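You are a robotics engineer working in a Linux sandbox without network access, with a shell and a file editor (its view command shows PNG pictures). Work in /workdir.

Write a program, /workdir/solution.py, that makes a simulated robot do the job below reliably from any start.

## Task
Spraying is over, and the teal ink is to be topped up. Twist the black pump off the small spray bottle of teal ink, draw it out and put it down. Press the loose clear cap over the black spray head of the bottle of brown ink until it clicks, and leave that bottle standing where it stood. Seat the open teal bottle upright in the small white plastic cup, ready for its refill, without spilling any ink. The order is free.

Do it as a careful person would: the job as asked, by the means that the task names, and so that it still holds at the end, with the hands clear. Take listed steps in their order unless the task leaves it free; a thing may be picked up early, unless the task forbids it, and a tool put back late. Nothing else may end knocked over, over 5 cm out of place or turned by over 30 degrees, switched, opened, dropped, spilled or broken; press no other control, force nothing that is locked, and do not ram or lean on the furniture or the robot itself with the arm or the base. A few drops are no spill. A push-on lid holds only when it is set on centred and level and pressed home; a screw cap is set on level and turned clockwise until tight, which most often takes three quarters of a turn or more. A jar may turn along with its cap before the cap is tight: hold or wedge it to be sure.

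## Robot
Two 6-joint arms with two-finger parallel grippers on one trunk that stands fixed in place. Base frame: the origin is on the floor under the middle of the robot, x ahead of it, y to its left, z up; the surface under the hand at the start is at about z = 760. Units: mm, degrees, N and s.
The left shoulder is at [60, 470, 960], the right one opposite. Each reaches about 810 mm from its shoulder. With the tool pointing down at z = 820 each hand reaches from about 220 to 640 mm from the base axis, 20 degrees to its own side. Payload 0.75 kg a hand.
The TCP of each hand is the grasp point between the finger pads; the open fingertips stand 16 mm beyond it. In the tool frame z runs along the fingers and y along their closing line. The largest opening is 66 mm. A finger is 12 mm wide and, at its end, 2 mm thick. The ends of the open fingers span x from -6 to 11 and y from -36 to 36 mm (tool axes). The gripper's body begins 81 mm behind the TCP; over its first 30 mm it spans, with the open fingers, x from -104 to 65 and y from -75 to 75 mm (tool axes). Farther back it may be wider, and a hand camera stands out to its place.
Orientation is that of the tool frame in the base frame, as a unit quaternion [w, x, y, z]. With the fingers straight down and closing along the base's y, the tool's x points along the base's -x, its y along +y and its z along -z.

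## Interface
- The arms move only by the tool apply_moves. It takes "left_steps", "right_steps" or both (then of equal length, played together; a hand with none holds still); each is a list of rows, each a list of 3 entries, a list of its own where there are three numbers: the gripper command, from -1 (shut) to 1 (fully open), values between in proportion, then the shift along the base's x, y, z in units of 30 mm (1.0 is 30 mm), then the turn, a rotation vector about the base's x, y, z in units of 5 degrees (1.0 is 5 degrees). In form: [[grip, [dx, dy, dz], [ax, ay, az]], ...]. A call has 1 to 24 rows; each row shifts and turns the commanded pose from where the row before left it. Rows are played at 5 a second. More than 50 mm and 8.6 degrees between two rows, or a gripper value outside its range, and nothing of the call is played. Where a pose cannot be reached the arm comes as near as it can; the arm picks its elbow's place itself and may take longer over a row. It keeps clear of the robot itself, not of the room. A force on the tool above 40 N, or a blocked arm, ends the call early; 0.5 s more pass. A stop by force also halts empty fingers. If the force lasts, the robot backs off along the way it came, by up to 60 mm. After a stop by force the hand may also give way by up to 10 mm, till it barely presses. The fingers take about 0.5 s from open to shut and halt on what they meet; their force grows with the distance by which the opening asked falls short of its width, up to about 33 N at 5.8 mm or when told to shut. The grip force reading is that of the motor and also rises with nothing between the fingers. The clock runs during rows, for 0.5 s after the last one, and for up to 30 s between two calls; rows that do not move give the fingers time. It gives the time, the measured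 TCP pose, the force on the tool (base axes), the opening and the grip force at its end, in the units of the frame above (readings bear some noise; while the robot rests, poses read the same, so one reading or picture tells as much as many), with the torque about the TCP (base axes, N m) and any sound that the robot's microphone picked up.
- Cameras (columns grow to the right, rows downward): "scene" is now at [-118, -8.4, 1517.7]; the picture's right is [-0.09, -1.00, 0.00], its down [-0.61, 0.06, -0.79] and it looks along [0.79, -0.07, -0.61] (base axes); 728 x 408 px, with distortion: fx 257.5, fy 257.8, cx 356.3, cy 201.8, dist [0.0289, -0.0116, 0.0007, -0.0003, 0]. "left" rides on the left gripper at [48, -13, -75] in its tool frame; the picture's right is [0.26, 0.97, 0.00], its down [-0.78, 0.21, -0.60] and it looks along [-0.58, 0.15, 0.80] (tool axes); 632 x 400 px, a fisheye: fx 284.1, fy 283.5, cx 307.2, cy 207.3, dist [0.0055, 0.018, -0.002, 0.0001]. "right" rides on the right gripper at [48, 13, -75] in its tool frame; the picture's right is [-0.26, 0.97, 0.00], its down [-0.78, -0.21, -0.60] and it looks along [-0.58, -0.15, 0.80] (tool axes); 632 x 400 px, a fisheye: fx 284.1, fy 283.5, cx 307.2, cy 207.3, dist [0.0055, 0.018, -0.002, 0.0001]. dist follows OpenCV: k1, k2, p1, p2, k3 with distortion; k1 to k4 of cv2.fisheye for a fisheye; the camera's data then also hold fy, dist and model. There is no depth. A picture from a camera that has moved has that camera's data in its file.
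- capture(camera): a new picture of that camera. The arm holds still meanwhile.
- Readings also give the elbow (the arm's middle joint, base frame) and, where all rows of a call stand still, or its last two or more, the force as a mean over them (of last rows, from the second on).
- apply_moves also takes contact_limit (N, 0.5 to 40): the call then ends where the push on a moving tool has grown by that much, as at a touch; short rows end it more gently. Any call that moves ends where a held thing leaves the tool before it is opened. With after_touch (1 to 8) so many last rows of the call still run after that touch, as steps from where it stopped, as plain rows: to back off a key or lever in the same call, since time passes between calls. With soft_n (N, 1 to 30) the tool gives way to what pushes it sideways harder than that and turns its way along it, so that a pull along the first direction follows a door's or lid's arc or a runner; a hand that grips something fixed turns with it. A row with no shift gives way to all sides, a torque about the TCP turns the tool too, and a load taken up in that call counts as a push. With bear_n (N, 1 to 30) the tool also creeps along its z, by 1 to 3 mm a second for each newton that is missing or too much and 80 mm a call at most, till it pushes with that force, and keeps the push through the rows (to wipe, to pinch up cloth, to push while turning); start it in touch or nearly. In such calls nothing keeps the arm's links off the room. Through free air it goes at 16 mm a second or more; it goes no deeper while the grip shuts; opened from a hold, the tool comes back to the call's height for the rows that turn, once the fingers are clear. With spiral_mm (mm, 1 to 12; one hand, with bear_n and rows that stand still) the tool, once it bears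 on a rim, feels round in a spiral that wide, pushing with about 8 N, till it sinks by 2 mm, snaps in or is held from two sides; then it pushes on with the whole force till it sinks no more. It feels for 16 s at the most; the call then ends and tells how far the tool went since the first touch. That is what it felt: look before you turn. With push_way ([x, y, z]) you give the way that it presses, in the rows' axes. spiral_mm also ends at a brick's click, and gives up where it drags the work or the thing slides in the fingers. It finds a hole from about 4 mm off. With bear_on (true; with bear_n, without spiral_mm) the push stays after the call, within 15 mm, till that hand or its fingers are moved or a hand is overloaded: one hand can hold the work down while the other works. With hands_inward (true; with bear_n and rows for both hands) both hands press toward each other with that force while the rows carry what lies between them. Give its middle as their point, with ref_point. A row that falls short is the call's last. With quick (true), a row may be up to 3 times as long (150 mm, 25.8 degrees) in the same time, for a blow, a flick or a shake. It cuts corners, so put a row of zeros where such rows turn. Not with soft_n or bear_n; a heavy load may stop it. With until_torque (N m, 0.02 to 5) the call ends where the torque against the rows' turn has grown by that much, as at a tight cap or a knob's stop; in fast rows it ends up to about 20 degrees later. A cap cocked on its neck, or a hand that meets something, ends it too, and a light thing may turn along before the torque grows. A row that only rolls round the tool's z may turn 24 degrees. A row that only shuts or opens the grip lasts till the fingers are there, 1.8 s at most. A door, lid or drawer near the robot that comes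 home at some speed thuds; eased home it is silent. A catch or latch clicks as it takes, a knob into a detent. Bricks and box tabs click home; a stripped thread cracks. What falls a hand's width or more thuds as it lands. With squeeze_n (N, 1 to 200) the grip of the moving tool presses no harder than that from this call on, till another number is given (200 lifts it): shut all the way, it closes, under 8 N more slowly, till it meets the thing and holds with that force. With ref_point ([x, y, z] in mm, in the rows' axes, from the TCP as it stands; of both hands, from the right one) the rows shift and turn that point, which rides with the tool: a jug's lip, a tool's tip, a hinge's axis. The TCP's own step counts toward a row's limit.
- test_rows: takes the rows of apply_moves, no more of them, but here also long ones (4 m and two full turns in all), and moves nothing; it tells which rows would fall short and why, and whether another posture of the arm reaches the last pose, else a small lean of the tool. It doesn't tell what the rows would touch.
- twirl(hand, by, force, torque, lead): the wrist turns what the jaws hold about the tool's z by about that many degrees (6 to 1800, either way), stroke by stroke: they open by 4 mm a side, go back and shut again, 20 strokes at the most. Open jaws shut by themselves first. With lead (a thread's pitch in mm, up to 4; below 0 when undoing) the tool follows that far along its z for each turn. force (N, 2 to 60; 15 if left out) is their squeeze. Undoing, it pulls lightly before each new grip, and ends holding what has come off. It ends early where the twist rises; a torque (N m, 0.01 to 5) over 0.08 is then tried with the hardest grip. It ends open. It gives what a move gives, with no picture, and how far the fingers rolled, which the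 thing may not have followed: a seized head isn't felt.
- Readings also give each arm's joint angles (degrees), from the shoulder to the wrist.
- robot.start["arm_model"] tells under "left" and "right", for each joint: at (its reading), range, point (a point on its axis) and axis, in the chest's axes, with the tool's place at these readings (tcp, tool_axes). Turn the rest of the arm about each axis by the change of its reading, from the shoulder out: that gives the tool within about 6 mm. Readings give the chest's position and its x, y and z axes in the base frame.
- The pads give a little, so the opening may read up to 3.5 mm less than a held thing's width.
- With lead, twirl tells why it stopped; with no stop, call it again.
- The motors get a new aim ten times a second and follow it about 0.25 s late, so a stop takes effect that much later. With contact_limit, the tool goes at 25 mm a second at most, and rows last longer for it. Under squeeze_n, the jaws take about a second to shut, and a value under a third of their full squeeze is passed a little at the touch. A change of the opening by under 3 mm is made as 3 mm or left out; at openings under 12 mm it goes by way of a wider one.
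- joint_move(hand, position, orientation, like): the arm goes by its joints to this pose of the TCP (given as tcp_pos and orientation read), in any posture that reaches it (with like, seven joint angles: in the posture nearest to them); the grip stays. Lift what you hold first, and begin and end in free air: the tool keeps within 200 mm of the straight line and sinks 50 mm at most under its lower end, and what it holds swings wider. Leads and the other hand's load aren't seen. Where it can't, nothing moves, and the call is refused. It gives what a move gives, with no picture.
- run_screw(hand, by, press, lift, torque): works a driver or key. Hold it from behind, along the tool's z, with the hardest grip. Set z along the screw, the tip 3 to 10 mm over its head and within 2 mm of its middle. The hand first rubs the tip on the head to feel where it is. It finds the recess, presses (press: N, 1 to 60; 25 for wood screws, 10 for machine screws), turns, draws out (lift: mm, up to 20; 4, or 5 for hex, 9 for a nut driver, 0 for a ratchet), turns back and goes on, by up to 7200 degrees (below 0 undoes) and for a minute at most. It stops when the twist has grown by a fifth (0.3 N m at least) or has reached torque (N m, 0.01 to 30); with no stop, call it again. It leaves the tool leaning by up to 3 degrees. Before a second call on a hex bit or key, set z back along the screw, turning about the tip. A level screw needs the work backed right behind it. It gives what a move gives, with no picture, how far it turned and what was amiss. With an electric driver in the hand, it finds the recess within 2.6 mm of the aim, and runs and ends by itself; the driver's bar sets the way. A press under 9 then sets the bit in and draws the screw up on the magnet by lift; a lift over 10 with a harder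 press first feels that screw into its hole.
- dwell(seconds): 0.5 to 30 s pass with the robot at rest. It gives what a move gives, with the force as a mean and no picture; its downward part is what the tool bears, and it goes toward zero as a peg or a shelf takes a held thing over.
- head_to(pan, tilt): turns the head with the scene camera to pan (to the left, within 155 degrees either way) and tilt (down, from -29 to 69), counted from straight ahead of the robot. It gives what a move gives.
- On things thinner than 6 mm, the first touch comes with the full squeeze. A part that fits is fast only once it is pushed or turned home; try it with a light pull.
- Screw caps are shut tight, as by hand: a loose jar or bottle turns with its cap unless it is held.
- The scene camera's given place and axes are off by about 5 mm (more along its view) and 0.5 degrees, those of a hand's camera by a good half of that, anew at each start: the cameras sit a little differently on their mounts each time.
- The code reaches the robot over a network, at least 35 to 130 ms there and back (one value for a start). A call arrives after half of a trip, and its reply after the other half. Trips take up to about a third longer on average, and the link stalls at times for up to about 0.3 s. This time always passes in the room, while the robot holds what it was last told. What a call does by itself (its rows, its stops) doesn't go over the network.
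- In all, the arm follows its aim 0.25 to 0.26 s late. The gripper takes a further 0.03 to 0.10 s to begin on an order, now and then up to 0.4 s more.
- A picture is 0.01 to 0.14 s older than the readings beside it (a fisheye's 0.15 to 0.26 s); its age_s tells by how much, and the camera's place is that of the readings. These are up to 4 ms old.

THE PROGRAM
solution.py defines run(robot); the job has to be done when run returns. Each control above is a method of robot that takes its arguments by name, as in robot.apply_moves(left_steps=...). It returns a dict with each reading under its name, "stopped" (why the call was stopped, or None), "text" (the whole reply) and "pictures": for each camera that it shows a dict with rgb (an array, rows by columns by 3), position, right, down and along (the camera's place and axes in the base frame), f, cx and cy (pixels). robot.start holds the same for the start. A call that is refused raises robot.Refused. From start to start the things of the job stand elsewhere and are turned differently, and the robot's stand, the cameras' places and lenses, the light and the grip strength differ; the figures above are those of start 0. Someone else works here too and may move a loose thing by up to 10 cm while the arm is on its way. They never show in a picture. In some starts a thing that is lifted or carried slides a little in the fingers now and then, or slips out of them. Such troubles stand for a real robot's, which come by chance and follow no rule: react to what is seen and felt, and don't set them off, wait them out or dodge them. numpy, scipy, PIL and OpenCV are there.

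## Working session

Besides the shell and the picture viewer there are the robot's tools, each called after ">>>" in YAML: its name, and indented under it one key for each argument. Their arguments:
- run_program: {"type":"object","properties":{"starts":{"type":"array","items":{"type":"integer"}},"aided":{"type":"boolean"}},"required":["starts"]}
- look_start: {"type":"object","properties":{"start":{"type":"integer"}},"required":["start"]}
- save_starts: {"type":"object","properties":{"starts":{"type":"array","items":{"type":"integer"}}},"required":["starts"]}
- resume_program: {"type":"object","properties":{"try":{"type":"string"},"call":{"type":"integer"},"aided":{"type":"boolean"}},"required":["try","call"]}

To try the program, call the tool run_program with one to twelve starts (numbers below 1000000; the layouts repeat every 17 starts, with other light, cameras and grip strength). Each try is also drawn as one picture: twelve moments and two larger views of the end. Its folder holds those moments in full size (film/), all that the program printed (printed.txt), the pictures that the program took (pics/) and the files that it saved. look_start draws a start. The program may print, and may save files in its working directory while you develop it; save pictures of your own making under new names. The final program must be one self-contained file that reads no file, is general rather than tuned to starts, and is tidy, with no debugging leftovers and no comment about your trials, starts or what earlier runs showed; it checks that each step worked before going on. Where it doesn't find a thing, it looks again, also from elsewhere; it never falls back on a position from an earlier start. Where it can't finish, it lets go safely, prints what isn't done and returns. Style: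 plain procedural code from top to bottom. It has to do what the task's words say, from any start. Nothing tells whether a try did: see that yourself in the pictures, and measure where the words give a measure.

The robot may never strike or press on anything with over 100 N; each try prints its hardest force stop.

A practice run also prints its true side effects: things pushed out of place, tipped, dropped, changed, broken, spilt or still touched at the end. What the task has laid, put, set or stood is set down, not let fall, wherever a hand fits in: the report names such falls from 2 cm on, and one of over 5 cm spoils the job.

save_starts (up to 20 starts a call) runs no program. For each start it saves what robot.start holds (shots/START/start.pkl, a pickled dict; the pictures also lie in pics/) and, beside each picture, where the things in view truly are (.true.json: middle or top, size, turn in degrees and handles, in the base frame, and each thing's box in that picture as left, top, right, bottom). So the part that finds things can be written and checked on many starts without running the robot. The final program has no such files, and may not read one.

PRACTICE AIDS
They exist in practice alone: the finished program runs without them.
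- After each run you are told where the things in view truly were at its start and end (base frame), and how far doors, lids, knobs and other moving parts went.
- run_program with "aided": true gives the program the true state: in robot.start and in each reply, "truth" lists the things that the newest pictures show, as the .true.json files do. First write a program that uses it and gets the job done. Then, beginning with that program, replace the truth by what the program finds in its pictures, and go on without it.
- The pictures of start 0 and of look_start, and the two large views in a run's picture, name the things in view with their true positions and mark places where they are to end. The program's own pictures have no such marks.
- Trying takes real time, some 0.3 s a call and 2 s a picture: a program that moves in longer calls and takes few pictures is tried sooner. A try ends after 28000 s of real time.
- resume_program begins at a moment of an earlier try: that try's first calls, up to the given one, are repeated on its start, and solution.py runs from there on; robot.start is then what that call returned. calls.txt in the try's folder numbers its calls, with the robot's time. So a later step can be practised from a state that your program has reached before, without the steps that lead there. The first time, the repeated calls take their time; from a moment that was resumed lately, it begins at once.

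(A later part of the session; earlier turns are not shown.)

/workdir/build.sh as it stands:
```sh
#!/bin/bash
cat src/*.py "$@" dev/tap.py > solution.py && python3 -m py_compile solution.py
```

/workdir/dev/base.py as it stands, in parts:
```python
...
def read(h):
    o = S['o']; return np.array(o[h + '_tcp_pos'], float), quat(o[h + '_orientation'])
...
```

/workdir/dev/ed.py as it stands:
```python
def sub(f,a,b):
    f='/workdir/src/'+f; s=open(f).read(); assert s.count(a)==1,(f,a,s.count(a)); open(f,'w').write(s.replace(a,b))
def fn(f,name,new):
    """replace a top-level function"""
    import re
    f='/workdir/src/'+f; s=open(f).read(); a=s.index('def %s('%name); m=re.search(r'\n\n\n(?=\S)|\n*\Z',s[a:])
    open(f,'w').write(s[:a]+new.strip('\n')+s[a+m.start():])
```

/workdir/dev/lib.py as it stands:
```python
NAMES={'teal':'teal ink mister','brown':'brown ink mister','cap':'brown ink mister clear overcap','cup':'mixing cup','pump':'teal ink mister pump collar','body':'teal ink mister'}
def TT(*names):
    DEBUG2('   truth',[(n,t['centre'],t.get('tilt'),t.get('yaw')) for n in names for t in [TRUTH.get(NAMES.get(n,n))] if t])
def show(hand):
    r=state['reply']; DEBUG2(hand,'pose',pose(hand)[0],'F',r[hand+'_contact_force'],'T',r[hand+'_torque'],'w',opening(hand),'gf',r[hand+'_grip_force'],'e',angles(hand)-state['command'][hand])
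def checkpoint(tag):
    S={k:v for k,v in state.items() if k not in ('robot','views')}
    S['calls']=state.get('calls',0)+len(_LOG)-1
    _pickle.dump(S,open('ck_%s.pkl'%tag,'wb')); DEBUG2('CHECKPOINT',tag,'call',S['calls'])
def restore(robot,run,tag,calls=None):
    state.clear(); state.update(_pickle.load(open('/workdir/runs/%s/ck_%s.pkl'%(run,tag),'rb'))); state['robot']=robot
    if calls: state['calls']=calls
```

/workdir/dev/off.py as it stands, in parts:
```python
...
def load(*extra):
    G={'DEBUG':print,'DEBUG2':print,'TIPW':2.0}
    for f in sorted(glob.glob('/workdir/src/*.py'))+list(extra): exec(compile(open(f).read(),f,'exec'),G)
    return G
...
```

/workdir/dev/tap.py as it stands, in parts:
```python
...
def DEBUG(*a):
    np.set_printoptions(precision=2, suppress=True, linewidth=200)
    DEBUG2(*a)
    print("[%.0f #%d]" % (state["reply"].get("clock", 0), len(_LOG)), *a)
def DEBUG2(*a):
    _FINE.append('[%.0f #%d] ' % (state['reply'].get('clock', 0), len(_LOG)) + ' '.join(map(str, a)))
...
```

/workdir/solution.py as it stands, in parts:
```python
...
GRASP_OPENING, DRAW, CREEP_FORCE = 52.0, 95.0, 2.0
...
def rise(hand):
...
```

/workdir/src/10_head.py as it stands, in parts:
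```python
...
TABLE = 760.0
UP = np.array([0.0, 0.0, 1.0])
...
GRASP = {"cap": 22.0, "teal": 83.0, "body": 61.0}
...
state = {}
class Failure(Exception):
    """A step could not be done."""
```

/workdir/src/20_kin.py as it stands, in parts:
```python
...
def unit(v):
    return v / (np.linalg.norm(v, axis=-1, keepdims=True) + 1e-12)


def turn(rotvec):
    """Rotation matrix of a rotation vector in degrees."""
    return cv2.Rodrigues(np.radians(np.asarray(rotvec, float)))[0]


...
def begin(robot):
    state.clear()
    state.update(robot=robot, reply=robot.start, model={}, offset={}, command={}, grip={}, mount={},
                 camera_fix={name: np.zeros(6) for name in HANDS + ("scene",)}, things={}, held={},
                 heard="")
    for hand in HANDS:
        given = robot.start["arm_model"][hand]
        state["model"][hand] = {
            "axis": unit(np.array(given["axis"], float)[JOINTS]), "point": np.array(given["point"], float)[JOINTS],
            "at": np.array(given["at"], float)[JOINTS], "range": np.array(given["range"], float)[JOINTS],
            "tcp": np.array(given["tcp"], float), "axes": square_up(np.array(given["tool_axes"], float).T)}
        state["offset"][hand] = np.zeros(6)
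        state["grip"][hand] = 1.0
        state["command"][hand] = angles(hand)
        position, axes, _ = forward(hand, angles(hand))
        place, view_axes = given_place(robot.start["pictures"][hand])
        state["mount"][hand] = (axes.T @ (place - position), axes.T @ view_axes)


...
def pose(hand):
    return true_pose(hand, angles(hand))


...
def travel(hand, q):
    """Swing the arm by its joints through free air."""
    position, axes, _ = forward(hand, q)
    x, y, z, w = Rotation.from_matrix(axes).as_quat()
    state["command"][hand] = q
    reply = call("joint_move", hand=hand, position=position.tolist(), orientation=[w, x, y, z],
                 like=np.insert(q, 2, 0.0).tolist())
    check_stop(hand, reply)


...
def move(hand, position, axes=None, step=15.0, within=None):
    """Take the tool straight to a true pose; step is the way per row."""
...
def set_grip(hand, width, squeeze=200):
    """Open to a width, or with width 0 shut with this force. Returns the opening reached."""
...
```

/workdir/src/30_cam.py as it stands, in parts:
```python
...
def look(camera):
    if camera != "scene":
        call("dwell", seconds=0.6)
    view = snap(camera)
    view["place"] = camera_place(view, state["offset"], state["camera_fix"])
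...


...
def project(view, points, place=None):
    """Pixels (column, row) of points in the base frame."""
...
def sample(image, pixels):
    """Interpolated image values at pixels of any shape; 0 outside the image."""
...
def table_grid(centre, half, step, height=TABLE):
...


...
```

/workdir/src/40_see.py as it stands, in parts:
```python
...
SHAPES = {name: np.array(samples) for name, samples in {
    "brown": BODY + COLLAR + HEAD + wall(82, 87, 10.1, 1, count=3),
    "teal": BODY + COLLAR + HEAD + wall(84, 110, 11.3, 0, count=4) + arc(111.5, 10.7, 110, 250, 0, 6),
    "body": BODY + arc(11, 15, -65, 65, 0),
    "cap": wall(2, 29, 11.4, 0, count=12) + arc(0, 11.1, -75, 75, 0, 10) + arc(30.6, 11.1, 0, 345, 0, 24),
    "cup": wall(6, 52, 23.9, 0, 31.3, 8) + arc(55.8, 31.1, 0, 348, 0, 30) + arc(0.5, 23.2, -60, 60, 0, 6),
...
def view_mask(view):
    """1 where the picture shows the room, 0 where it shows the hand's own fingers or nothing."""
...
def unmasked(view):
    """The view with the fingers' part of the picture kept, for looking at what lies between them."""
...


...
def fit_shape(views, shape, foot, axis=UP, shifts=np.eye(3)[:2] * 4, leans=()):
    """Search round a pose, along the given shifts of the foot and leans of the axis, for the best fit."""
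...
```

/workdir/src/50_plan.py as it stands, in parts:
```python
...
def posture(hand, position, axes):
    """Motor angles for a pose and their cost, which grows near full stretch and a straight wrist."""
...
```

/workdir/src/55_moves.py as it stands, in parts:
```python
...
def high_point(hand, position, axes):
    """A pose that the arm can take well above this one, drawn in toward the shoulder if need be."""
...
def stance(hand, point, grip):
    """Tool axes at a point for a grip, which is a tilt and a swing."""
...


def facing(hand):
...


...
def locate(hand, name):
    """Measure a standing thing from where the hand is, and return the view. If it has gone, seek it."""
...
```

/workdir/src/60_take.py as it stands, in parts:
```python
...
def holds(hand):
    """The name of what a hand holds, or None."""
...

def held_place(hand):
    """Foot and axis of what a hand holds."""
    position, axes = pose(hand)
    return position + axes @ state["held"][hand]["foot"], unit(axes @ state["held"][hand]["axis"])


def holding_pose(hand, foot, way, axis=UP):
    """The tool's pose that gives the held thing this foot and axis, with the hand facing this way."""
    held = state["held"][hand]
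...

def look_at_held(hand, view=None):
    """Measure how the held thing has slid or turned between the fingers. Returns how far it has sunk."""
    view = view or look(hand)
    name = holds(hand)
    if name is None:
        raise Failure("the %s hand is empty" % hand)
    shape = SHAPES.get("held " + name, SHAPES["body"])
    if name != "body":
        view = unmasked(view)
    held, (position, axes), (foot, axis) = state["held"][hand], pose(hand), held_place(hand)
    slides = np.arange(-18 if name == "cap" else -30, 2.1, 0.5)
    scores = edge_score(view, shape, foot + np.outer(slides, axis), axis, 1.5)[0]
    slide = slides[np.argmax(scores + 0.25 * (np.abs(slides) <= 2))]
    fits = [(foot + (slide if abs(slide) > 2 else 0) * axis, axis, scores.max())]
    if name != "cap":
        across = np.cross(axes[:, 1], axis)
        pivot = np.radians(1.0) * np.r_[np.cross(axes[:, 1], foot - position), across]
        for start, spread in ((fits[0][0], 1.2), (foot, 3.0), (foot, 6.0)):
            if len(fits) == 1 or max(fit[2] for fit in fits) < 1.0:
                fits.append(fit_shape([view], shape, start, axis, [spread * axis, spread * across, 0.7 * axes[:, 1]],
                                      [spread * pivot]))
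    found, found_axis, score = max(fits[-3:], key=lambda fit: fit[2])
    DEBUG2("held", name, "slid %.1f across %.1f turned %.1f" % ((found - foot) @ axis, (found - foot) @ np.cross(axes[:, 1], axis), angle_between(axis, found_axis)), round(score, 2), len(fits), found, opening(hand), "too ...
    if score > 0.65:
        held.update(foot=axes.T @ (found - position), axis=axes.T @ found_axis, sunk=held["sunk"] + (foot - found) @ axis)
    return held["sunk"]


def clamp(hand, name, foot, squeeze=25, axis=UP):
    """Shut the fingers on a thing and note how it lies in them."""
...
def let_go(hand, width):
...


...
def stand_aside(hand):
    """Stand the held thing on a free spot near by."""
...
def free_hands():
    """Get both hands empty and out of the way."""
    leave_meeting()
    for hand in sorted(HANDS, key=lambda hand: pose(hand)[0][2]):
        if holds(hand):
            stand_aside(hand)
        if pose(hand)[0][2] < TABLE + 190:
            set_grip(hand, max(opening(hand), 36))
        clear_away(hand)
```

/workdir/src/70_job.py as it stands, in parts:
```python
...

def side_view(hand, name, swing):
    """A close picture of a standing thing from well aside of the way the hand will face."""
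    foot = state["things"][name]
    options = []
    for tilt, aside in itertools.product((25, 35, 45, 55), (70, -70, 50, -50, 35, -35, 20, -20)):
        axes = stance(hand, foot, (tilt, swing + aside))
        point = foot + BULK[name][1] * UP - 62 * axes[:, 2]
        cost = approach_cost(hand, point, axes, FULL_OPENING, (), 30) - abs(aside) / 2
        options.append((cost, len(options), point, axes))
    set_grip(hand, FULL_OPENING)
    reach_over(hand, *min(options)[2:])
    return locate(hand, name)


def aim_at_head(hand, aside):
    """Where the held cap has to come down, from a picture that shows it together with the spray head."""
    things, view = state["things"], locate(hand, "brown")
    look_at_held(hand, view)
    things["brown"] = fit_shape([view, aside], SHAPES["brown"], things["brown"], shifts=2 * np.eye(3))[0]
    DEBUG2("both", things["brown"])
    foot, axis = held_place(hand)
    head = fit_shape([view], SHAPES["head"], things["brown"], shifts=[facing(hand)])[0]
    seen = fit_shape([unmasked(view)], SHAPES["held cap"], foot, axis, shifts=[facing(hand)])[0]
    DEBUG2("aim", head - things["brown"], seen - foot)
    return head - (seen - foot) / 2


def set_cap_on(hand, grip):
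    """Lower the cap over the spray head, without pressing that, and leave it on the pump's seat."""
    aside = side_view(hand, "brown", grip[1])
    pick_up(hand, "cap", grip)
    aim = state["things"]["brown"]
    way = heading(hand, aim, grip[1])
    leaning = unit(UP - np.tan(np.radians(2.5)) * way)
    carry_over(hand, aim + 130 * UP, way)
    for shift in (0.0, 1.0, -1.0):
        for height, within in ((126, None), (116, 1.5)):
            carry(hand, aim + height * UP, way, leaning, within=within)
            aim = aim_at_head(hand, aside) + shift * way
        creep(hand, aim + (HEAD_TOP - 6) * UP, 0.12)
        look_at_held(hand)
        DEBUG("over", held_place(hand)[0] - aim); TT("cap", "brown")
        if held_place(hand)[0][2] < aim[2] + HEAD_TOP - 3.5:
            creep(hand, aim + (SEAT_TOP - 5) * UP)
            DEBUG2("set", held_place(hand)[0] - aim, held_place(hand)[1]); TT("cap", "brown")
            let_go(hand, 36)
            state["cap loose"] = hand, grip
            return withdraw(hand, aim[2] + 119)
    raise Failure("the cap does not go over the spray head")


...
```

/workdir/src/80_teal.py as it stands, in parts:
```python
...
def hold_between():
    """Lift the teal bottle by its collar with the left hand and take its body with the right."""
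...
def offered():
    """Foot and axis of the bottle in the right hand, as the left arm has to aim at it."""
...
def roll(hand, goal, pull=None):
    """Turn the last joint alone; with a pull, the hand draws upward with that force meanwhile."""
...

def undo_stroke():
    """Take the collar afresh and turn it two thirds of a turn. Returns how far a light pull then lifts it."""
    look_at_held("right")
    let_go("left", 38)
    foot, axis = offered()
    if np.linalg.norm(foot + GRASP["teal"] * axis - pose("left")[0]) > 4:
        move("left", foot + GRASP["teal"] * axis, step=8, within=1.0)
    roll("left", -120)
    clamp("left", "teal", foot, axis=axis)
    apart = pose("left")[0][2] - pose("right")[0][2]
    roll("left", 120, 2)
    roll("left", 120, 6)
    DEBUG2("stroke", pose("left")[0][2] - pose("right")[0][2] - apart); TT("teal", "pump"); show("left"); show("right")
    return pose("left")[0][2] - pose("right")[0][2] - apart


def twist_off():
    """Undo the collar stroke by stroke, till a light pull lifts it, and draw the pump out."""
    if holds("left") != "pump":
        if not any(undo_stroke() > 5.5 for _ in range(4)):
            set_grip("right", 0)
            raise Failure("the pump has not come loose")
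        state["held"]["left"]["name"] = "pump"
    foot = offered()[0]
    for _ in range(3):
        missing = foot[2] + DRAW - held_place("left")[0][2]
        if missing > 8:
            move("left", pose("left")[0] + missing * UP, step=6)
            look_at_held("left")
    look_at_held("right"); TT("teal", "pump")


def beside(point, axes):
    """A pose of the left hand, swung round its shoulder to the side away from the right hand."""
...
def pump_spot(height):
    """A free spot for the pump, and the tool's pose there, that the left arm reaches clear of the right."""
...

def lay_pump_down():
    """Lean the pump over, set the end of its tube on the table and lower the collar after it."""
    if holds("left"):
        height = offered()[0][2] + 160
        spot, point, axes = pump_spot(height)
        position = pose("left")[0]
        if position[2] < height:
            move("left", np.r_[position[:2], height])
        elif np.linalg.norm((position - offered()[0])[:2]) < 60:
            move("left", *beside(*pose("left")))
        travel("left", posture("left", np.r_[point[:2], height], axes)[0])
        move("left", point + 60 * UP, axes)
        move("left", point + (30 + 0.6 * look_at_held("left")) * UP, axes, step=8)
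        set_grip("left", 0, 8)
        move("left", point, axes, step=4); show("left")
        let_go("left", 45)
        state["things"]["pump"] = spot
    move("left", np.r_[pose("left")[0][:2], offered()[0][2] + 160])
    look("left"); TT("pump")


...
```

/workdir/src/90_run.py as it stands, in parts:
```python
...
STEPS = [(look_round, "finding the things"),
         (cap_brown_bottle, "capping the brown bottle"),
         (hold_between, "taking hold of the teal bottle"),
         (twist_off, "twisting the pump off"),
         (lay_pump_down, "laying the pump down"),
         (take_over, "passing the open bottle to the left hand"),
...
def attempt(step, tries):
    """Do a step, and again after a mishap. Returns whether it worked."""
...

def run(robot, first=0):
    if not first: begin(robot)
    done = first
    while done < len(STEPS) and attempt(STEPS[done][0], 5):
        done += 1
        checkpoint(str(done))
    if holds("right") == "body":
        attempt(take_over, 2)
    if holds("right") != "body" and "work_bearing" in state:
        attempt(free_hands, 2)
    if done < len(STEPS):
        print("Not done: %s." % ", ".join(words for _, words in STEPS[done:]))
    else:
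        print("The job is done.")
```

```bash
cd /workdir && grep -h "locate brown" runs/026_start*/fine.txt | head -40; cat runs/026_start8/printed.txt
```

```text
[107 #77] locate brown [469.81927126  50.23663181 760.        ] [0.56431895 1.7726157  0.        ] 1.28
[145 #109] locate brown [469.15152225  48.9671337  760.        ] [-0.66774901 -1.26949811  0.        ] 1.21
[148 #113] locate brown [469.10103909  49.0142273  760.32872508] [-0.04779891 -0.65899489  0.        ] 1.23
[193 #160] locate brown [469.34  48.96 760.54] [ 0.4  -0.35  0.  ] 1.19
[102 #77] locate brown [422.36017151   6.94869406 760.        ] [1.14672614 2.99089083 0.        ] 1.62
[137 #107] locate brown [420.94750395   4.93675108 760.        ] [-1.41266755 -2.01194297  0.        ] 1.29
[140 #111] locate brown [420.05062982   5.4957153  761.83272962] [-0.18275355 -0.24330493  0.        ] 1.24
[182 #158] locate brown [420.31   5.16 761.91] [ 0.32 -0.59  0.  ] 1.18
[98 #77] locate brown [369.58617885 364.69864024 760.        ] [0.11318695 0.1085955  0.        ] 1.24
[134 #107] locate brown [370.08270758 364.6439538  760.        ] [ 0.49652873 -0.05468644  0.        ] 0.87
[137 #111] locate brown [370.07366345 364.61777056 759.35999833] [0.28373816 0.02677677 0.        ] 0.93
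[206 #192] locate brown [370.22 364.61 759.21] [ 0.36 -0.08  0.  ] 0.78
[101 #77] locate brown [467.89581598  53.03743836 760.        ] [-0.649263    0.36140121  0.        ] 1.2
[135 #106] locate brown [468.6993751   52.68414308 760.        ] [ 0.80355912 -0.35329528  0.        ] 1.19
[138 #110] locate brown [468.45311472  52.50191671 759.75263051] [-0.07632628 -0.49203678  0.        ] 1.18
[197 #180] locate brown [468.71  52.63 759.83] [ 0.39 -0.28  0.  ] 1.19
[109 #77] locate brown [420.93650094   4.10996634 760.        ] [-0.27644902 -1.20536502  0.        ] 1.14
[146 #108] locate brown [422.09997155   4.63372525 760.        ] [1.16347061 0.52375891 0.        ] 1.16
[152 #113] locate brown [422.68628022   3.88869637 758.70076989] [ 0.21464716 -0.60748298  0.        ] 1.24
[165 #129] locate brown [422.76   3.97 758.83] [ 0.27 -0.39  0.  ] 1.21
[169 #133] locate brown [422.57   3.79 758.81] [ 0.1  -0.55  0.  ] 1.25
[183 #149] locate brown [422.14   4.15 758.77] [-0.19 -0.23  0.  ] 1.19
[186 #153] locate brown [422.21   3.74 758.91] [ 0.24 -0.56  0.  ] 1.26
[240 #210] locate brown [422.71   3.27 758.91] [ 0.54 -1.03  0.  ] 1.11
[104 #77] locate brown [ 4.63889423e+02 -3.43854816e-02  7.60000000e+02] [0.73645226 0.49696749 0.        ] 1.35
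[142 #110] locate brown [463.61727083  -0.86541599 760.        ] [-0.27215239 -0.83103051  0.        ] 1.11
[146 #114] locate brown [463.67035907  -0.88583299 758.89190629] [-0.19597614  0.26221363  0.        ] 1.3
[184 #153] locate brown [464.47  -1.34 758.47] [ 0.59 -0.29  0.  ] 1.23
[162 #125] over [  0.99  -0.97 104.58]
[179 #145] over [  0.32   0.26 104.59]
[215 #187] over [ 0.31 -0.35 96.49]
[234 #204]   TEXT apply_moves ['heard: snap']
[546 #443] seated [-2.57  0.44  4.  ] 1.175000907763354
The job is done.
cpu 46.460341842
```

```bash
cd /workdir/dev && python3 - <<'EOF'
from ed import *
import re
f='/workdir/src/70_job.py'; s=open(f).read()
a=s.index('def side_view'); b=s.index('def aim_at_head'); open(f,'w').write(s[:a]+s[b:])
fn('70_job.py','aim_at_head','''
def aim_at_head(hand):
    """Where the held cap has to come down, from a picture that shows it together with the spray head."""
    view = locate(hand, "brown")
    look_at_held(hand, view)
    foot, axis = held_place(hand)
    head = fit_shape([view], SHAPES["head"], state["things"]["brown"], shifts=[facing(hand)])[0]
    seen = fit_shape([unmasked(view)], SHAPES["held cap"], foot, axis, shifts=[facing(hand)])[0]
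    DEBUG2("aim", head - state["things"]["brown"], seen - foot)
    return head - 0.75 * (seen - foot)
''')
sub('70_job.py','''    aside = side_view(hand, "brown", grip[1])\n''','')
sub('70_job.py','aim_at_head(hand, aside)','aim_at_head(hand)')
sub('70_job.py','(0.0, 1.0, -1.0)','(0.0, -1.0, 1.0)')
EOF
cd /workdir; grep -h "stroke\|held pump\|held body\|Trouble" runs/026_start{2,8}/fine.txt | cut -c1-200; ls runs/026_start2 runs/026_start2/pics | head -30
```

```text
[296 #257] held body slid -0.0 across 0.1 turned 0.3 1.48 2 [296.53 136.19 938.5 ] 27.7 tool [-20.87  -1.22   5.53]
[297 #259] held body slid -0.2 across -0.3 turned 0.1 1.51 2 [296.28 136.52 938.37] 27.7 tool [-21.08  -1.44   5.84]
[313 #266] stroke 2.107164740685903
[314 #268] held body slid -1.2 across 1.8 turned 0.0 1.06 2 [295.19 135.87 939.41] 25.7 tool [-22.24  -1.66   3.97]
[337 #280] stroke 9.647001275533967
[344 #284] held pump slid 1.7 across 1.8 turned 0.1 1.84 2 [ 298.13  134.49 1035.98] 25.1 tool [ 0.29  0.46 82.18]
[346 #286] held body slid -0.2 across 0.5 turned 1.1 1.11 2 [295.62 134.78 939.  ] 25.7 tool [-22.42  -1.53   3.45]
[363 #294] held pump slid 0.0 across 0.0 turned 0.0 1.79 2 [301.82 269.63 786.39] 25.1 tool [ 0.29  0.46 82.18]
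[384 #308] held body slid 0.3 across 3.8 turned 1.7 1.34 2 [297.14 130.79 939.43] 25.7 tool [-21.94  -0.8   -0.35]
[413 #327] held body slid 0.7 across -0.9 turned 1.7 1.12 2 [300.08 132.12 941.6 ] 29.0 tool [ 1.26  0.67 60.25]
[418 #331] held body slid -2.7 across 0.9 turned 0.3 1.07 3 [417.5  227.09 938.01] 29.0 tool [ 0.4   0.75 62.98]
[424 #335] held body slid -1.5 across 0.3 turned 0.5 1.04 2 [417.69 225.51 838.47] 29.0 tool [ 0.19  1.   64.51]
[428 #339] held body slid -0.3 across -0.4 turned 0.4 1.19 2 [416.49 227.74 799.38] 29.0 tool [ 0.63  1.18 64.77]
[376 #328] held body slid -0.4 across 0.2 turned 0.8 1.4 2 [298.13 144.99 938.68] 27.4 tool [-22.93  -1.48   5.62]
[378 #330] held body slid -0.4 across -0.1 turned 0.9 1.45 2 [297.89 145.03 938.37] 27.4 tool [-23.32  -1.72   5.67]
[395 #337] stroke 1.7923888533930494
[396 #339] held body slid -0.5 across 0.6 turned 0.0 1.12 2 [296.25 145.58 940.08] 25.9 tool [-23.79  -1.45   5.03]
[419 #350] stroke 10.609068784041028
[426 #354] held pump slid -1.0 across 5.2 turned 2.8 1.66 2 [ 297.97  140.63 1036.47] 25.6 tool [-3.34 -0.11 83.9 ]
[427 #356] held body slid 0.8 across 0.7 turned 0.0 1.12 2 [296.57 144.89 940.16] 25.9 tool [-22.93  -1.16   4.36]
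[446 #364] held pump slid -0.1 across 1.9 turned 1.3 1.54 2 [300.69 286.42 790.17] 25.6 tool [-5.2   0.39 83.91]
[467 #378] held body slid 0.7 across 4.0 turned 0.6 1.39 2 [297.95 140.65 940.67] 25.9 tool [-21.94  -0.94   0.44]
[498 #397] held body slid -8.2 across -2.2 turned 2.3 1.16 2 [299.7  132.89 935.35] 28.8 tool [ 2.6   1.01 69.9 ]
[504 #401] held body slid 0.4 across -0.1 turned 0.0 1.13 2 [398.54 221.1  935.1 ] 28.8 tool [ 2.65  0.66 69.49]
[510 #405] held body slid 0.3 across 0.0 turned 0.1 1.22 2 [398.79 219.46 840.31] 28.8 tool [ 2.63  0.61 69.16]
[514 #409] held body slid 0.1 across 0.1 turned 0.2 1.4 2 [398.21 219.87 800.1 ] 28.8 tool [ 2.56  0.5  69.05]
runs/026_start2:
calls.txt
ck_1.pkl
ck_2.pkl
ck_3.pkl
ck_4.pkl
ck_5.pkl
ck_6.pkl
ck_7.pkl
film
film.png
fine.txt
log.pkl
pics
printed.txt
solution.py
state.pkl

runs/026_start2/pics:
000_left.json
000_left.png
000_right.json
000_right.png
000_scene.json
000_scene.png
002_scene.json
002_scene.png
006_scene.json
006_scene.png
009_left.json
```

```bash
cd /workdir/dev && cat off.py rv.py; python3 - <<'EOF'
import pickle,glob,numpy as np,re
for r in sorted(glob.glob('/workdir/runs/02[2-6]*')):
    L=pickle.load(open(r+'/log.pkl','rb')); first={}; out=[]
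    for i,(n,k,o) in enumerate(L[:78]):
        for t in o.get('truth') or []:
            if 'centre' in t:
                c=np.array(t['centre']); 
                if t['name'] not in first: first[t['name']]=c
                elif np.linalg.norm(c-first[t['name']])>5: out.append((i,t['name'])); first[t['name']]=c
    f=open(r+'/fine.txt').read()
    print(r[-11:],out,[m for m in re.findall(r'held (\w+) slid (-?[\d.]+)',f) if float(m[1])<-3.5], re.findall(r'#(\d+)\]\s+truth \[\(.pump',f)[-1:])
EOF
```

```text
# offline access to the sources
import sys, pickle, glob, numpy as np
np.set_printoptions(precision=2, suppress=True, linewidth=200)
def load(*extra):
    G={'DEBUG':print,'DEBUG2':print,'TIPW':2.0}
    for f in sorted(glob.glob('/workdir/src/*.py'))+list(extra): exec(compile(open(f).read(),f,'exec'),G)
    return G
class Fake:
    def __init__(s,start): s.start=start
def restore(G,run):
    L=pickle.load(open(run+'/log.pkl','rb')); S=pickle.load(open(run+'/state.pkl','rb'))
    st=G['state']
    try: G['begin'](Fake(L[0][2]))
    except KeyError: pass
    for k in ('offset','camera_fix','mount','model','things'):
        if k in S: st[k]=S[k]
    views=[]; truth={}
    for i,(n,k,o) in enumerate(L):
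        if 'left_tcp_pos' in o: st['reply']=o
        for t in o.get('truth') or []:
            if 'centre' in t: truth[t['name']]=t
        if n=='capture':
            c=k['camera']; p=o['pictures'][c]
            v={'camera':c,'picture':p,'rgb':np.asarray(p['rgb']).astype(np.float32),'i':i,'truth':dict(truth),'reply':st['reply']}
            v['grey']=v['rgb'].mean(2)
            if c!='scene': v['q'],v['opening']=G['angles'](c),G['opening'](c)
            v['place']=G['camera_place'](v,st['offset'],st['camera_fix']); views.append(v)
    return L,views,truth
from off import *
import cv2
G=load(); ims=[]
for spec in sys.argv[1:]:
    r,ii=spec.split(':'); L,views,truth=restore(G,'/workdir/runs/'+r)
    for i in ii.split(','):
        v=min(views,key=lambda v:abs(v['i']-int(i))); im=(255*(v['rgb']/255)**.7).astype(np.uint8)[...,::-1].copy()
        im=cv2.resize(im,(632,400)); cv2.putText(im,'%s %d %s'%(r,v['i'],v['camera']),(5,20),0,.6,(0,255,255),1); ims.append(im)
c=min(3,len(ims)); ims+=[ims[0]*0]*(-len(ims)%c)
cv2.imwrite('/workdir/pics/o.png',np.vstack([np.hstack(ims[i:i+c]) for i in range(0,len(ims),c)]))
/022_start1 [(34, 'paper violet'), (34, 'paper violet'), (35, 'paper violet'), (35, 'paper violet'), (35, 'paper violet'), (36, 'paper violet'), (36, 'paper violet'), (36, 'paper violet'), (37, 'paper violet')] [] ['282']
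023_start12 [(3, 'paper violet'), (4, 'paper violet'), (4, 'paper violet'), (5, 'paper violet'), (5, 'paper violet'), (6, 'paper violet'), (6, 'paper violet'), (28, 'paper violet'), (34, 'paper violet'), (34, 'paper violet'), (34, 'paper violet'), (35, 'paper violet'), (35, 'paper violet'), (35, 'paper violet'), (35, 'paper violet'), (36, 'paper violet'), (36, 'paper violet'), (36, 'paper violet'), (36, 'paper violet'), (37, 'paper violet'), (37, 'paper violet'), (38, 'paper violet'), (38, 'paper violet'), (39, 'paper violet'), (39, 'paper violet'), (40, 'paper violet'), (40, 'paper violet'), (41, 'paper violet'), (41, 'paper violet'), (42, 'paper violet'), (42, 'paper violet'), (43, 'paper violet'), (43, 'paper violet'), (44, 'paper violet'), (44, 'paper violet'), (45, 'paper violet'), (45, 'paper violet'), (46, 'paper violet'), (46, 'paper violet'), (49, 'paper violet'), (50, 'paper violet'), (51, 'paper violet'), (51, 'paper violet'), (52, 'paper violet'), (52, 'paper violet'), (53, 'paper violet'), (53, 'paper violet'), (54, 'paper violet'), (54, 'paper violet'), (55, 'paper violet'), (55, 'paper violet'), (56, 'paper violet'), (56, 'paper violet'), (57, 'paper violet'), (57, 'paper violet'), (58, 'paper violet'), (58, 'paper violet'), (59, 'paper violet'), (59, 'paper violet'), (60, 'paper violet'), (60, 'paper violet'), (61, 'paper violet'), (61, 'paper violet'), (62, 'paper violet'), (62, 'paper violet'), (63, 'paper violet'), (63, 'paper violet'), (64, 'paper violet'), (64, 'paper violet'), (65, 'paper violet'), (65, 'paper violet'), (66, 'paper violet'), (66, 'paper violet'), (67, 'paper violet'), (67, 'paper violet'), (68, 'paper violet'), (68, 'paper violet'), (69, 'paper violet'), (69, 'paper violet'), (70, 'paper violet'), (70, 'paper violet'), (71, 'paper violet'),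 (71, 'paper violet')] [] ['306']
/023_start3 [] [] []
/023_start5 [] [] ['339']
/023_start6 [] [] []
024_start22 [] [] ['461']
024_start29 [(3, 'paper violet'), (4, 'paper violet'), (4, 'paper violet'), (5, 'paper violet'), (5, 'paper violet'), (6, 'paper violet'), (6, 'paper violet'), (28, 'paper violet'), (34, 'paper violet'), (34, 'paper violet'), (34, 'paper violet'), (35, 'paper violet'), (35, 'paper violet'), (35, 'paper violet'), (35, 'paper violet'), (36, 'paper violet'), (36, 'paper violet'), (36, 'paper violet'), (36, 'paper violet'), (37, 'paper violet'), (37, 'paper violet'), (38, 'paper violet'), (38, 'paper violet'), (39, 'paper violet'), (39, 'paper violet'), (40, 'paper violet'), (40, 'paper violet'), (41, 'paper violet'), (41, 'paper violet'), (42, 'paper violet'), (42, 'paper violet'), (43, 'paper violet'), (43, 'paper violet'), (44, 'paper violet'), (44, 'paper violet'), (45, 'paper violet'), (45, 'paper violet'), (46, 'paper violet'), (46, 'paper violet'), (50, 'paper violet'), (50, 'paper violet'), (51, 'paper violet'), (51, 'paper violet'), (52, 'paper violet'), (52, 'paper violet'), (53, 'paper violet'), (53, 'paper violet'), (54, 'paper violet'), (54, 'paper violet'), (55, 'paper violet'), (55, 'paper violet'), (56, 'paper violet'), (56, 'paper violet'), (57, 'paper violet'), (57, 'paper violet'), (58, 'paper violet'), (58, 'paper violet'), (59, 'paper violet'), (59, 'paper violet'), (60, 'paper violet'), (60, 'paper violet'), (61, 'paper violet'), (61, 'paper violet'), (62, 'paper violet'), (62, 'paper violet'), (63, 'paper violet'), (63, 'paper violet'), (64, 'paper violet'), (64, 'paper violet'), (65, 'paper violet'), (65, 'paper violet'), (66, 'paper violet'), (66, 'paper violet'), (67, 'paper violet'), (67, 'paper violet'), (68, 'paper violet'),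 (68, 'paper violet'), (69, 'paper violet'), (69, 'paper violet'), (70, 'paper violet'), (70, 'paper violet'), (71, 'paper violet'), (71, 'paper violet')] [] ['430']
/024_start3 [] [] ['312']
/024_start6 [] [('teal', '-9.8'), ('body', '-18.0'), ('body', '-24.5'), ('body', '-30.0')] ['331']
025_start10 [(34, 'paper violet'), (35, 'paper violet'), (35, 'paper violet'), (36, 'paper violet'), (36, 'paper violet')] [] ['316']
025_start22 [] [('teal', '-9.6')] ['299']
/025_start6 [] [] ['343']
/025_start7 [(3, 'paper violet'), (4, 'paper violet'), (4, 'paper violet'), (5, 'paper violet'), (5, 'paper violet'), (6, 'paper violet'), (6, 'paper violet'), (28, 'paper violet'), (34, 'paper violet'), (34, 'paper violet'), (34, 'paper violet'), (35, 'paper violet'), (35, 'paper violet'), (35, 'paper violet'), (35, 'paper violet'), (36, 'paper violet'), (36, 'paper violet'), (36, 'paper violet'), (36, 'paper violet'), (37, 'paper violet'), (37, 'paper violet'), (38, 'paper violet'), (38, 'paper violet'), (39, 'paper violet'), (39, 'paper violet'), (40, 'paper violet'), (40, 'paper violet'), (41, 'paper violet'), (41, 'paper violet'), (42, 'paper violet'), (42, 'paper violet'), (43, 'paper violet'), (43, 'paper violet'), (44, 'paper violet'), (44, 'paper violet'), (45, 'paper violet'), (45, 'paper violet'), (46, 'paper violet'), (46, 'paper violet'), (50, 'paper violet'), (50, 'paper violet'), (51, 'paper violet'), (51, 'paper violet'), (52, 'paper violet'), (52, 'paper violet'), (53, 'paper violet'), (53, 'paper violet'), (54, 'paper violet'), (54, 'paper violet'), (55, 'paper violet'), (55, 'paper violet'), (56, 'paper violet'), (56, 'paper violet'), (57, 'paper violet'), (57, 'paper violet'), (58, 'paper violet'), (58, 'paper violet'), (59, 'paper violet'), (59, 'paper violet'), (60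, 'paper violet'), (60, 'paper violet'), (61, 'paper violet'), (61, 'paper violet'), (62, 'paper violet'), (62, 'paper violet'), (63, 'paper violet'), (63, 'paper violet'), (64, 'paper violet'), (64, 'paper violet'), (65, 'paper violet'), (65, 'paper violet'), (66, 'paper violet'), (66, 'paper violet'), (67, 'paper violet'), (67, 'paper violet'), (68, 'paper violet'), (68, 'paper violet'), (69, 'paper violet'), (69, 'paper violet'), (70, 'paper violet'), (70, 'paper violet'), (71, 'paper violet'), (71, 'paper violet')] [] ['332']
026_start11 [(34, 'paper violet'), (34, 'paper violet'), (34, 'paper violet'), (35, 'paper violet'), (35, 'paper violet'), (35, 'paper violet'), (35, 'paper violet'), (36, 'paper violet'), (36, 'paper violet'), (36, 'paper violet'), (36, 'paper violet'), (37, 'paper violet')] [('body', '-4.6')] ['316']
/026_start2 [(3, 'paper violet'), (4, 'paper violet'), (4, 'paper violet'), (5, 'paper violet'), (5, 'paper violet'), (6, 'paper violet'), (6, 'paper violet'), (28, 'paper violet'), (34, 'paper violet'), (34, 'paper violet'), (34, 'paper violet'), (35, 'paper violet'), (35, 'paper violet'), (35, 'paper violet'), (35, 'paper violet'), (36, 'paper violet'), (36, 'paper violet'), (36, 'paper violet'), (36, 'paper violet'), (37, 'paper violet'), (37, 'paper violet'), (38, 'paper violet'), (38, 'paper violet'), (39, 'paper violet'), (39, 'paper violet'), (40, 'paper violet'), (40, 'paper violet'), (41, 'paper violet'), (41, 'paper violet'), (42, 'paper violet'), (42, 'paper violet'), (43, 'paper violet'), (43, 'paper violet'), (44, 'paper violet'), (44, 'paper violet'), (45, 'paper violet'), (45, 'paper violet'), (46, 'paper violet'), (46, 'paper violet'), (49, 'paper violet'), (50, 'paper violet'), (51, 'paper violet'), (51, 'paper violet'), (52, 'paper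 violet'), (52, 'paper violet'), (53, 'paper violet'), (53, 'paper violet'), (54, 'paper violet'), (54, 'paper violet'), (55, 'paper violet'), (55, 'paper violet'), (56, 'paper violet'), (56, 'paper violet'), (57, 'paper violet'), (57, 'paper violet'), (58, 'paper violet'), (58, 'paper violet'), (59, 'paper violet'), (59, 'paper violet'), (60, 'paper violet'), (60, 'paper violet'), (61, 'paper violet'), (61, 'paper violet'), (62, 'paper violet'), (62, 'paper violet'), (63, 'paper violet'), (63, 'paper violet'), (64, 'paper violet'), (64, 'paper violet'), (65, 'paper violet'), (65, 'paper violet'), (66, 'paper violet'), (66, 'paper violet'), (67, 'paper violet'), (67, 'paper violet'), (68, 'paper violet'), (68, 'paper violet'), (69, 'paper violet'), (69, 'paper violet'), (70, 'paper violet'), (70, 'paper violet'), (71, 'paper violet'), (71, 'paper violet')] [] ['306']
026_start39 [] [('body', '-4.7')] ['297']
/026_start4 [(34, 'paper violet'), (35, 'paper violet'), (35, 'paper violet'), (35, 'paper violet'), (36, 'paper violet'), (36, 'paper violet'), (36, 'paper violet'), (37, 'paper violet')] [] ['350']
/026_start8 [(3, 'paper violet'), (4, 'paper violet'), (4, 'paper violet'), (5, 'paper violet'), (5, 'paper violet'), (6, 'paper violet'), (6, 'paper violet'), (28, 'paper violet'), (34, 'paper violet'), (34, 'paper violet'), (34, 'paper violet'), (35, 'paper violet'), (35, 'paper violet'), (35, 'paper violet'), (35, 'paper violet'), (36, 'paper violet'), (36, 'paper violet'), (36, 'paper violet'), (36, 'paper violet'), (37, 'paper violet'), (37, 'paper violet'), (38, 'paper violet'), (38, 'paper violet'), (39, 'paper violet'), (39, 'paper violet'), (40, 'paper violet'), (40, 'paper violet'), (41, 'paper violet'), (41, 'paper violet'), (42, 'paper violet'), (42, 'paper violet'),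 (43, 'paper violet'), (43, 'paper violet'), (44, 'paper violet'), (44, 'paper violet'), (45, 'paper violet'), (45, 'paper violet'), (46, 'paper violet'), (46, 'paper violet'), (50, 'paper violet'), (50, 'paper violet'), (51, 'paper violet'), (51, 'paper violet'), (52, 'paper violet'), (52, 'paper violet'), (53, 'paper violet'), (53, 'paper violet'), (54, 'paper violet'), (54, 'paper violet'), (55, 'paper violet'), (55, 'paper violet'), (56, 'paper violet'), (56, 'paper violet'), (57, 'paper violet'), (57, 'paper violet'), (58, 'paper violet'), (58, 'paper violet'), (59, 'paper violet'), (59, 'paper violet'), (60, 'paper violet'), (60, 'paper violet'), (61, 'paper violet'), (61, 'paper violet'), (62, 'paper violet'), (62, 'paper violet'), (63, 'paper violet'), (63, 'paper violet'), (64, 'paper violet'), (64, 'paper violet'), (65, 'paper violet'), (65, 'paper violet'), (66, 'paper violet'), (66, 'paper violet'), (67, 'paper violet'), (67, 'paper violet'), (68, 'paper violet'), (68, 'paper violet'), (69, 'paper violet'), (69, 'paper violet'), (70, 'paper violet'), (70, 'paper violet'), (71, 'paper violet'), (71, 'paper violet')] [('body', '-8.2')] ['376']
/026_start9 [(0, 'paper violet'), (1, 'paper violet'), (1, 'paper violet'), (2, 'paper violet'), (2, 'paper violet'), (3, 'paper violet'), (34, 'paper violet'), (34, 'paper violet'), (35, 'paper violet'), (35, 'paper violet'), (35, 'paper violet'), (36, 'paper violet'), (36, 'paper violet'), (36, 'paper violet'), (37, 'paper violet')] [] ['328']
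```

```bash
cd /workdir/dev && python3 rv.py 026_start2:306 026_start8:376 026_start4:350 026_start9:328 025_start6:343 024_start3:312
```

```text
(no output)
```

View /workdir/pics/o.png

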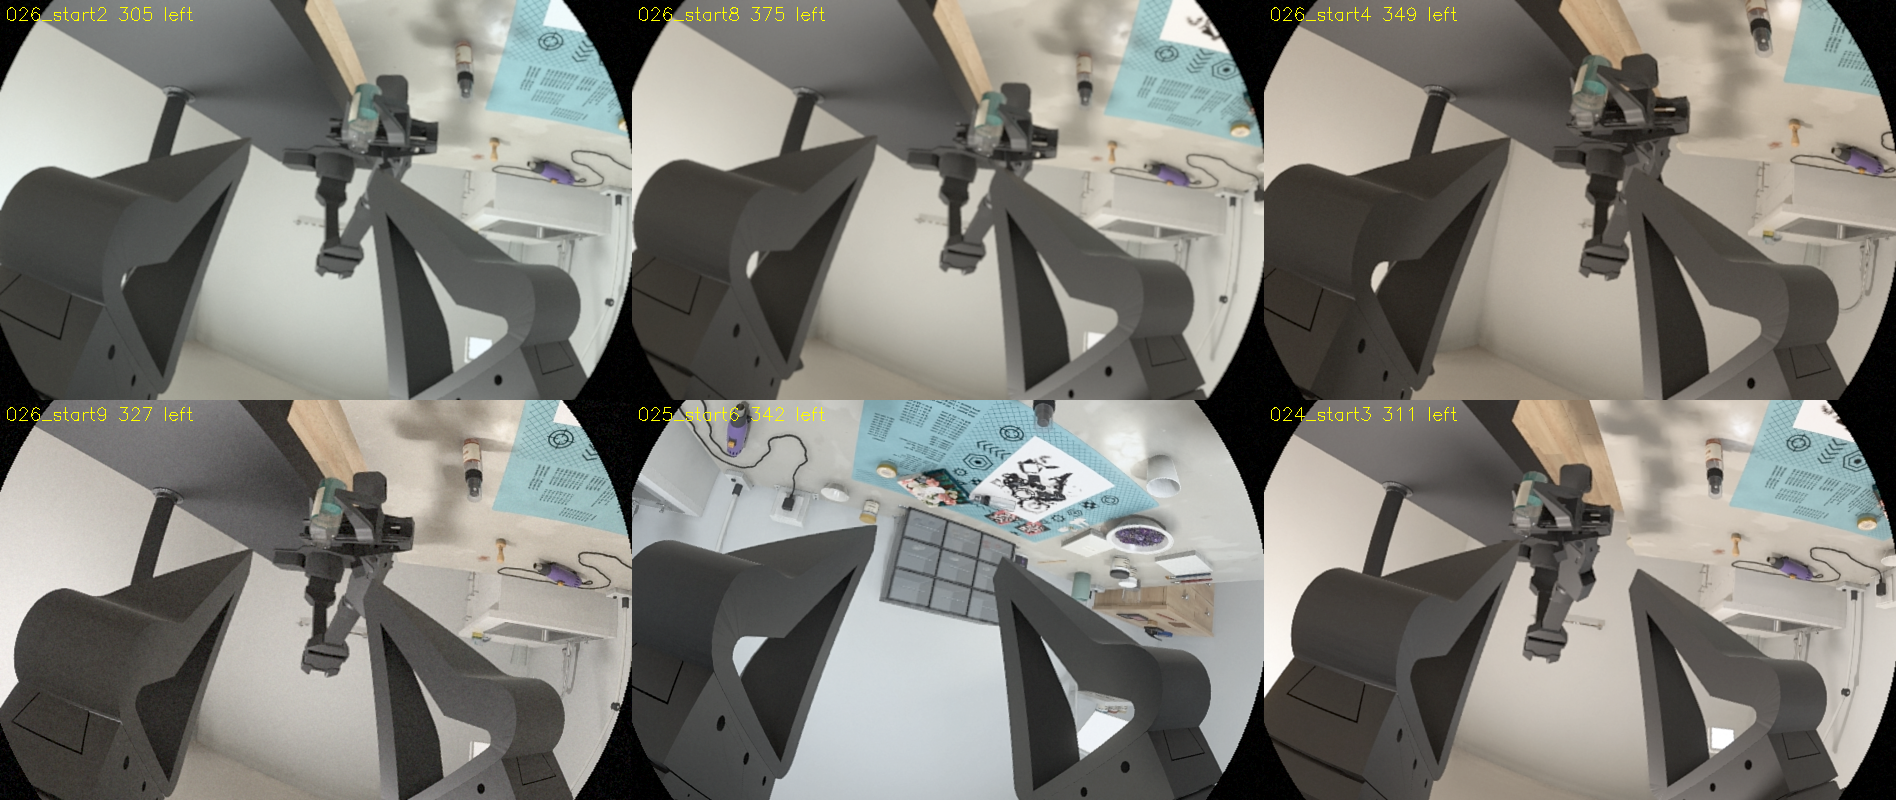

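```bash
cd /workdir/dev && python3 - <<'EOF'
from ed import *
fn('60_take.py','held_place','''
def held_place(hand):
    """Foot and axis of what a hand holds."""
    if hand not in state["held"]:
        raise Failure("the %s hand is empty" % hand)
    position, axes = pose(hand)
    return position + axes @ state["held"][hand]["foot"], unit(axes @ state["held"][hand]["axis"])
''')
sub('60_take.py','''    name = holds(hand)
    if name is None:
        raise Failure("the %s hand is empty" % hand)
    shape = SHAPES.get("held " + name, SHAPES["body"])
    if name != "body":
        view = unmasked(view)
    held, (position, axes), (foot, axis) = state["held"][hand], pose(hand), held_place(hand)
''','''    name = holds(hand)
    (foot, axis), (position, axes), held = held_place(hand), pose(hand), state["held"][hand]
    shape = SHAPES.get("held " + name, SHAPES["body"])
    if name != "body":
        view = unmasked(view)
''')
fn('80_teal.py','undo_stroke','''
def undo_stroke():
    """Take the collar afresh and turn it two thirds of a turn. Returns whether a light pull then lifts it."""
    look_at_held("right")
    let_go("left", 38)
    foot, axis = offered()
    if np.linalg.norm(foot + GRASP["teal"] * axis - pose("left")[0]) > 4:
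        move("left", foot + GRASP["teal"] * axis, step=8, within=1.0)
    roll("left", -120)
    clamp("left", "teal", foot, axis=axis)
    roll("left", 120, 2)
    roll("left", 120, 6)
    DEBUG2("stroke", (held_place("left")[0] - offered()[0])[2]); TT("teal", "pump"); show("left"); show("right")
    if (held_place("left")[0] - offered()[0])[2] < 5.5:
        return False
    look_at_held("left", name="pump")
    look_at_held("right")
    DEBUG2("lifted", (held_place("left")[0] - offered()[0])[2])
    return (held_place("left")[0] - offered()[0])[2] > 4
''')
sub('80_teal.py','any(undo_stroke() > 5.5 for','any(undo_stroke() for')
sub('60_take.py','def look_at_held(hand, view=None):','def look_at_held(hand, view=None, name=None):')
sub('60_take.py','''    name = holds(hand)
    (foot, axis), (position''','''    name = holds(hand) and (name or holds(hand))
    (foot, axis), (position''')
fn('80_teal.py','lay_pump_down','''
def pump_in_sight():
    """Whether the left hand's camera shows the black pump lying round its spot."""
    view = look("left")
    pixels = project(view, table_grid(state["things"]["pump"], 70, 2, TABLE + 13))
    black = sample(view["grey"], pixels) < 0.35 * np.percentile(view["grey"], 75)
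    DEBUG2("pump in sight", (black & (sample(view_mask(view), pixels) > 0.99)).sum()); TT("pump")
    return (black & (sample(view_mask(view), pixels) > 0.99)).sum() > 80


def lay_pump_down():
    """Lean the pump over, set the end of its tube on the table and lower the collar after it."""
    height = state["meeting"][0][2] + 160
    if holds("left"):
        spot, point, axes = pump_spot(height)
        position = pose("left")[0]
        if position[2] < height:
            move("left", np.r_[position[:2], height])
        elif np.linalg.norm((position - state["meeting"][0])[:2]) < 60:
            move("left", *beside(*pose("left")))
        travel("left", posture("left", np.r_[point[:2], height], axes)[0])
        move("left", point + 60 * UP, axes)
        move("left", point + (30 + 0.6 * look_at_held("left")) * UP, axes, step=8)
        set_grip("left", 0, 8)
        move("left", point, axes, step=4); show("left")
        let_go("left", 45)
        state["things"]["pump"] = spot
        move("left", point + 30 * UP, axes, step=8)
    seen = pump_in_sight()
    move("left", np.r_[pose("left")[0][:2], height])
    if not seen:
        above = np.r_[state["things"]["pump"][:2], height]
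        travel("left", high_point("left", above, stance("left", above, (0, 0)))[1])
        if not pump_in_sight():
            state["undone"].append("laying the pump down (it is not seen on its spot)")
''')
sub('20_kin.py','''heard="")''','''heard="", undone=[])''')
fn('90_run.py','run','''
def run(robot, first=0):
    if not first: begin(robot)
    done = first
    while done < len(STEPS) and attempt(STEPS[done][0], 5):
        done += 1
        checkpoint(str(done))
    if holds("right") == "body":
        attempt(take_over, 2)
    if holds("right") != "body" and "work_bearing" in state:
        attempt(free_hands, 2)
    undone = state["undone"] + [words for _, words in STEPS[done:]]
    print("Not done: %s." % ", ".join(undone) if undone else "The job is done.")
''')
EOF
cd /workdir; grep -n "posture(" src/*.py | grep -v "def \|\[1\]"
```

```text
src/55_moves.py:10:        q, cost = posture(hand, point, axes)
src/80_teal.py:79:    travel("right", posture("right", foot + (SIDE_GRASP + 60) * UP - 110 * axes[:, 2], axes)[0])
src/80_teal.py:195:        travel("left", posture("left", np.r_[point[:2], height], axes)[0])
src/80_teal.py:227:            travel("left", posture("left", *beside(grasp + 90 * UP, axes))[0])
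```

```bash
cd /workdir/dev && python3 - <<'EOF'
from ed import *
sub('60_take.py','def look_at_held(hand, view=None, name=None):','def look_at_held(hand, view=None):')
sub('60_take.py','name = holds(hand) and (name or holds(hand))','name = holds(hand)')
fn('80_teal.py','undo_stroke','''
def pump_lift():
    """How far the pump in the left hand has risen from its seat on the bottle."""
    DEBUG2("lift", (held_place("left")[0] - offered()[0])[2])
    return (held_place("left")[0] - offered()[0])[2]


def undo_stroke():
    """Take the collar afresh, turn it two thirds of a turn and try whether a light pull lifts it."""
    look_at_held("right")
    let_go("left", 38)
    foot, axis = offered()
    if np.linalg.norm(foot + GRASP["teal"] * axis - pose("left")[0]) > 4:
        move("left", foot + GRASP["teal"] * axis, step=8, within=1.0)
    roll("left", -120)
    clamp("left", "teal", foot, axis=axis)
    roll("left", 120, 2)
    roll("left", 120, 6)
    TT("teal", "pump"); show("left"); show("right")
    if pump_lift() > 5.5:
        look_at_held("right")
        state["held"]["left"]["name"] = "pump"
        look_at_held("left")
        if pump_lift() < 4:
            state["held"]["left"]["name"] = "teal"
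''')
fn('80_teal.py','twist_off','''
def twist_off():
    """Undo the collar stroke by stroke, till it is loose, and draw the pump out."""
    if holds("left") == "teal" and not holds("right"):
        hold_between()
    for _ in range(4):
        if holds("left") != "pump":
            undo_stroke()
    if holds("left") != "pump":
        set_grip("right", 0)
        raise Failure("the pump has not come loose")
    for _ in range(3):
        if pump_lift() < DRAW - 8:
            move("left", pose("left")[0] + (DRAW - pump_lift()) * UP, step=6)
            look_at_held("left")
    look_at_held("right"); TT("teal", "pump")
''')
sub('20_kin.py','''through free air."""
''','''through free air."""
    if q is None:
        raise Failure("the %s arm has no posture for its next pose" % hand)
''')
sub('80_teal.py','''> 30:
            travel("left", posture("left", *beside''','''> 30:
            rise("left")
            travel("left", posture("left", *beside''')
sub('60_take.py','''        if holds(hand):
            stand_aside(hand)''','''        if holds(hand) in GRASP:
            stand_aside(hand)''')
fn('90_run.py','run','''
def wind_up():
    """Put down whatever the hands still hold, and draw them away."""
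    if holds("left") == "pump":
        attempt(lay_pump_down, 1)
    if holds("right") == "body":
        attempt(take_over, 2)
    if holds("right") != "body" and "work_bearing" in state:
        attempt(free_hands, 2)


def run(robot, first=0):
    if not first: begin(robot)
    done = first
    while done < len(STEPS) and attempt(STEPS[done][0], 5):
        done += 1
        checkpoint(str(done))
    wind_up()
    undone = state["undone"] + [words for _, words in STEPS[done:]]
    print("Not done: %s." % ", ".join(undone) if undone else "The job is done.")
''')
EOF
cd /workdir && ./build.sh dev/lib.py && python3 -m pyflakes solution.py 2>/dev/null | head
```

```text
(no output)
```

```bash
cd /workdir && cat > dev/inj.py <<'EOF'
def _shift(name, rng):
    t = state['things']
    for _ in range(1000):
        a = rng.uniform(0, 2*np.pi); p = t[name] + rng.uniform(30, 100) * np.array([np.cos(a), np.sin(a), 0])
        if p[0] > 250 and all(np.linalg.norm(p - f) > 50 for n, f in t.items() if n != name): break
    DEBUG('INJECT', name, p - t[name]); t[name] = p
def run(robot):
    begin(robot); rng = np.random.default_rng(int(abs(robot.start['left_tcp_pos'][0]) * 10))
    inj = {1: ['cap', 'brown'], 2: ['teal'], 6: ['cup']}
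    done = 0
    while done < len(STEPS):
        for n in inj.get(done, []): _shift(n, rng)
        if not attempt(STEPS[done][0], 5): break
        done += 1; checkpoint(str(done))
    wind_up()
    print('done', done, state['undone'])
EOF
./build.sh dev/lib.py dev/inj.py
```

```text
(no output)
```

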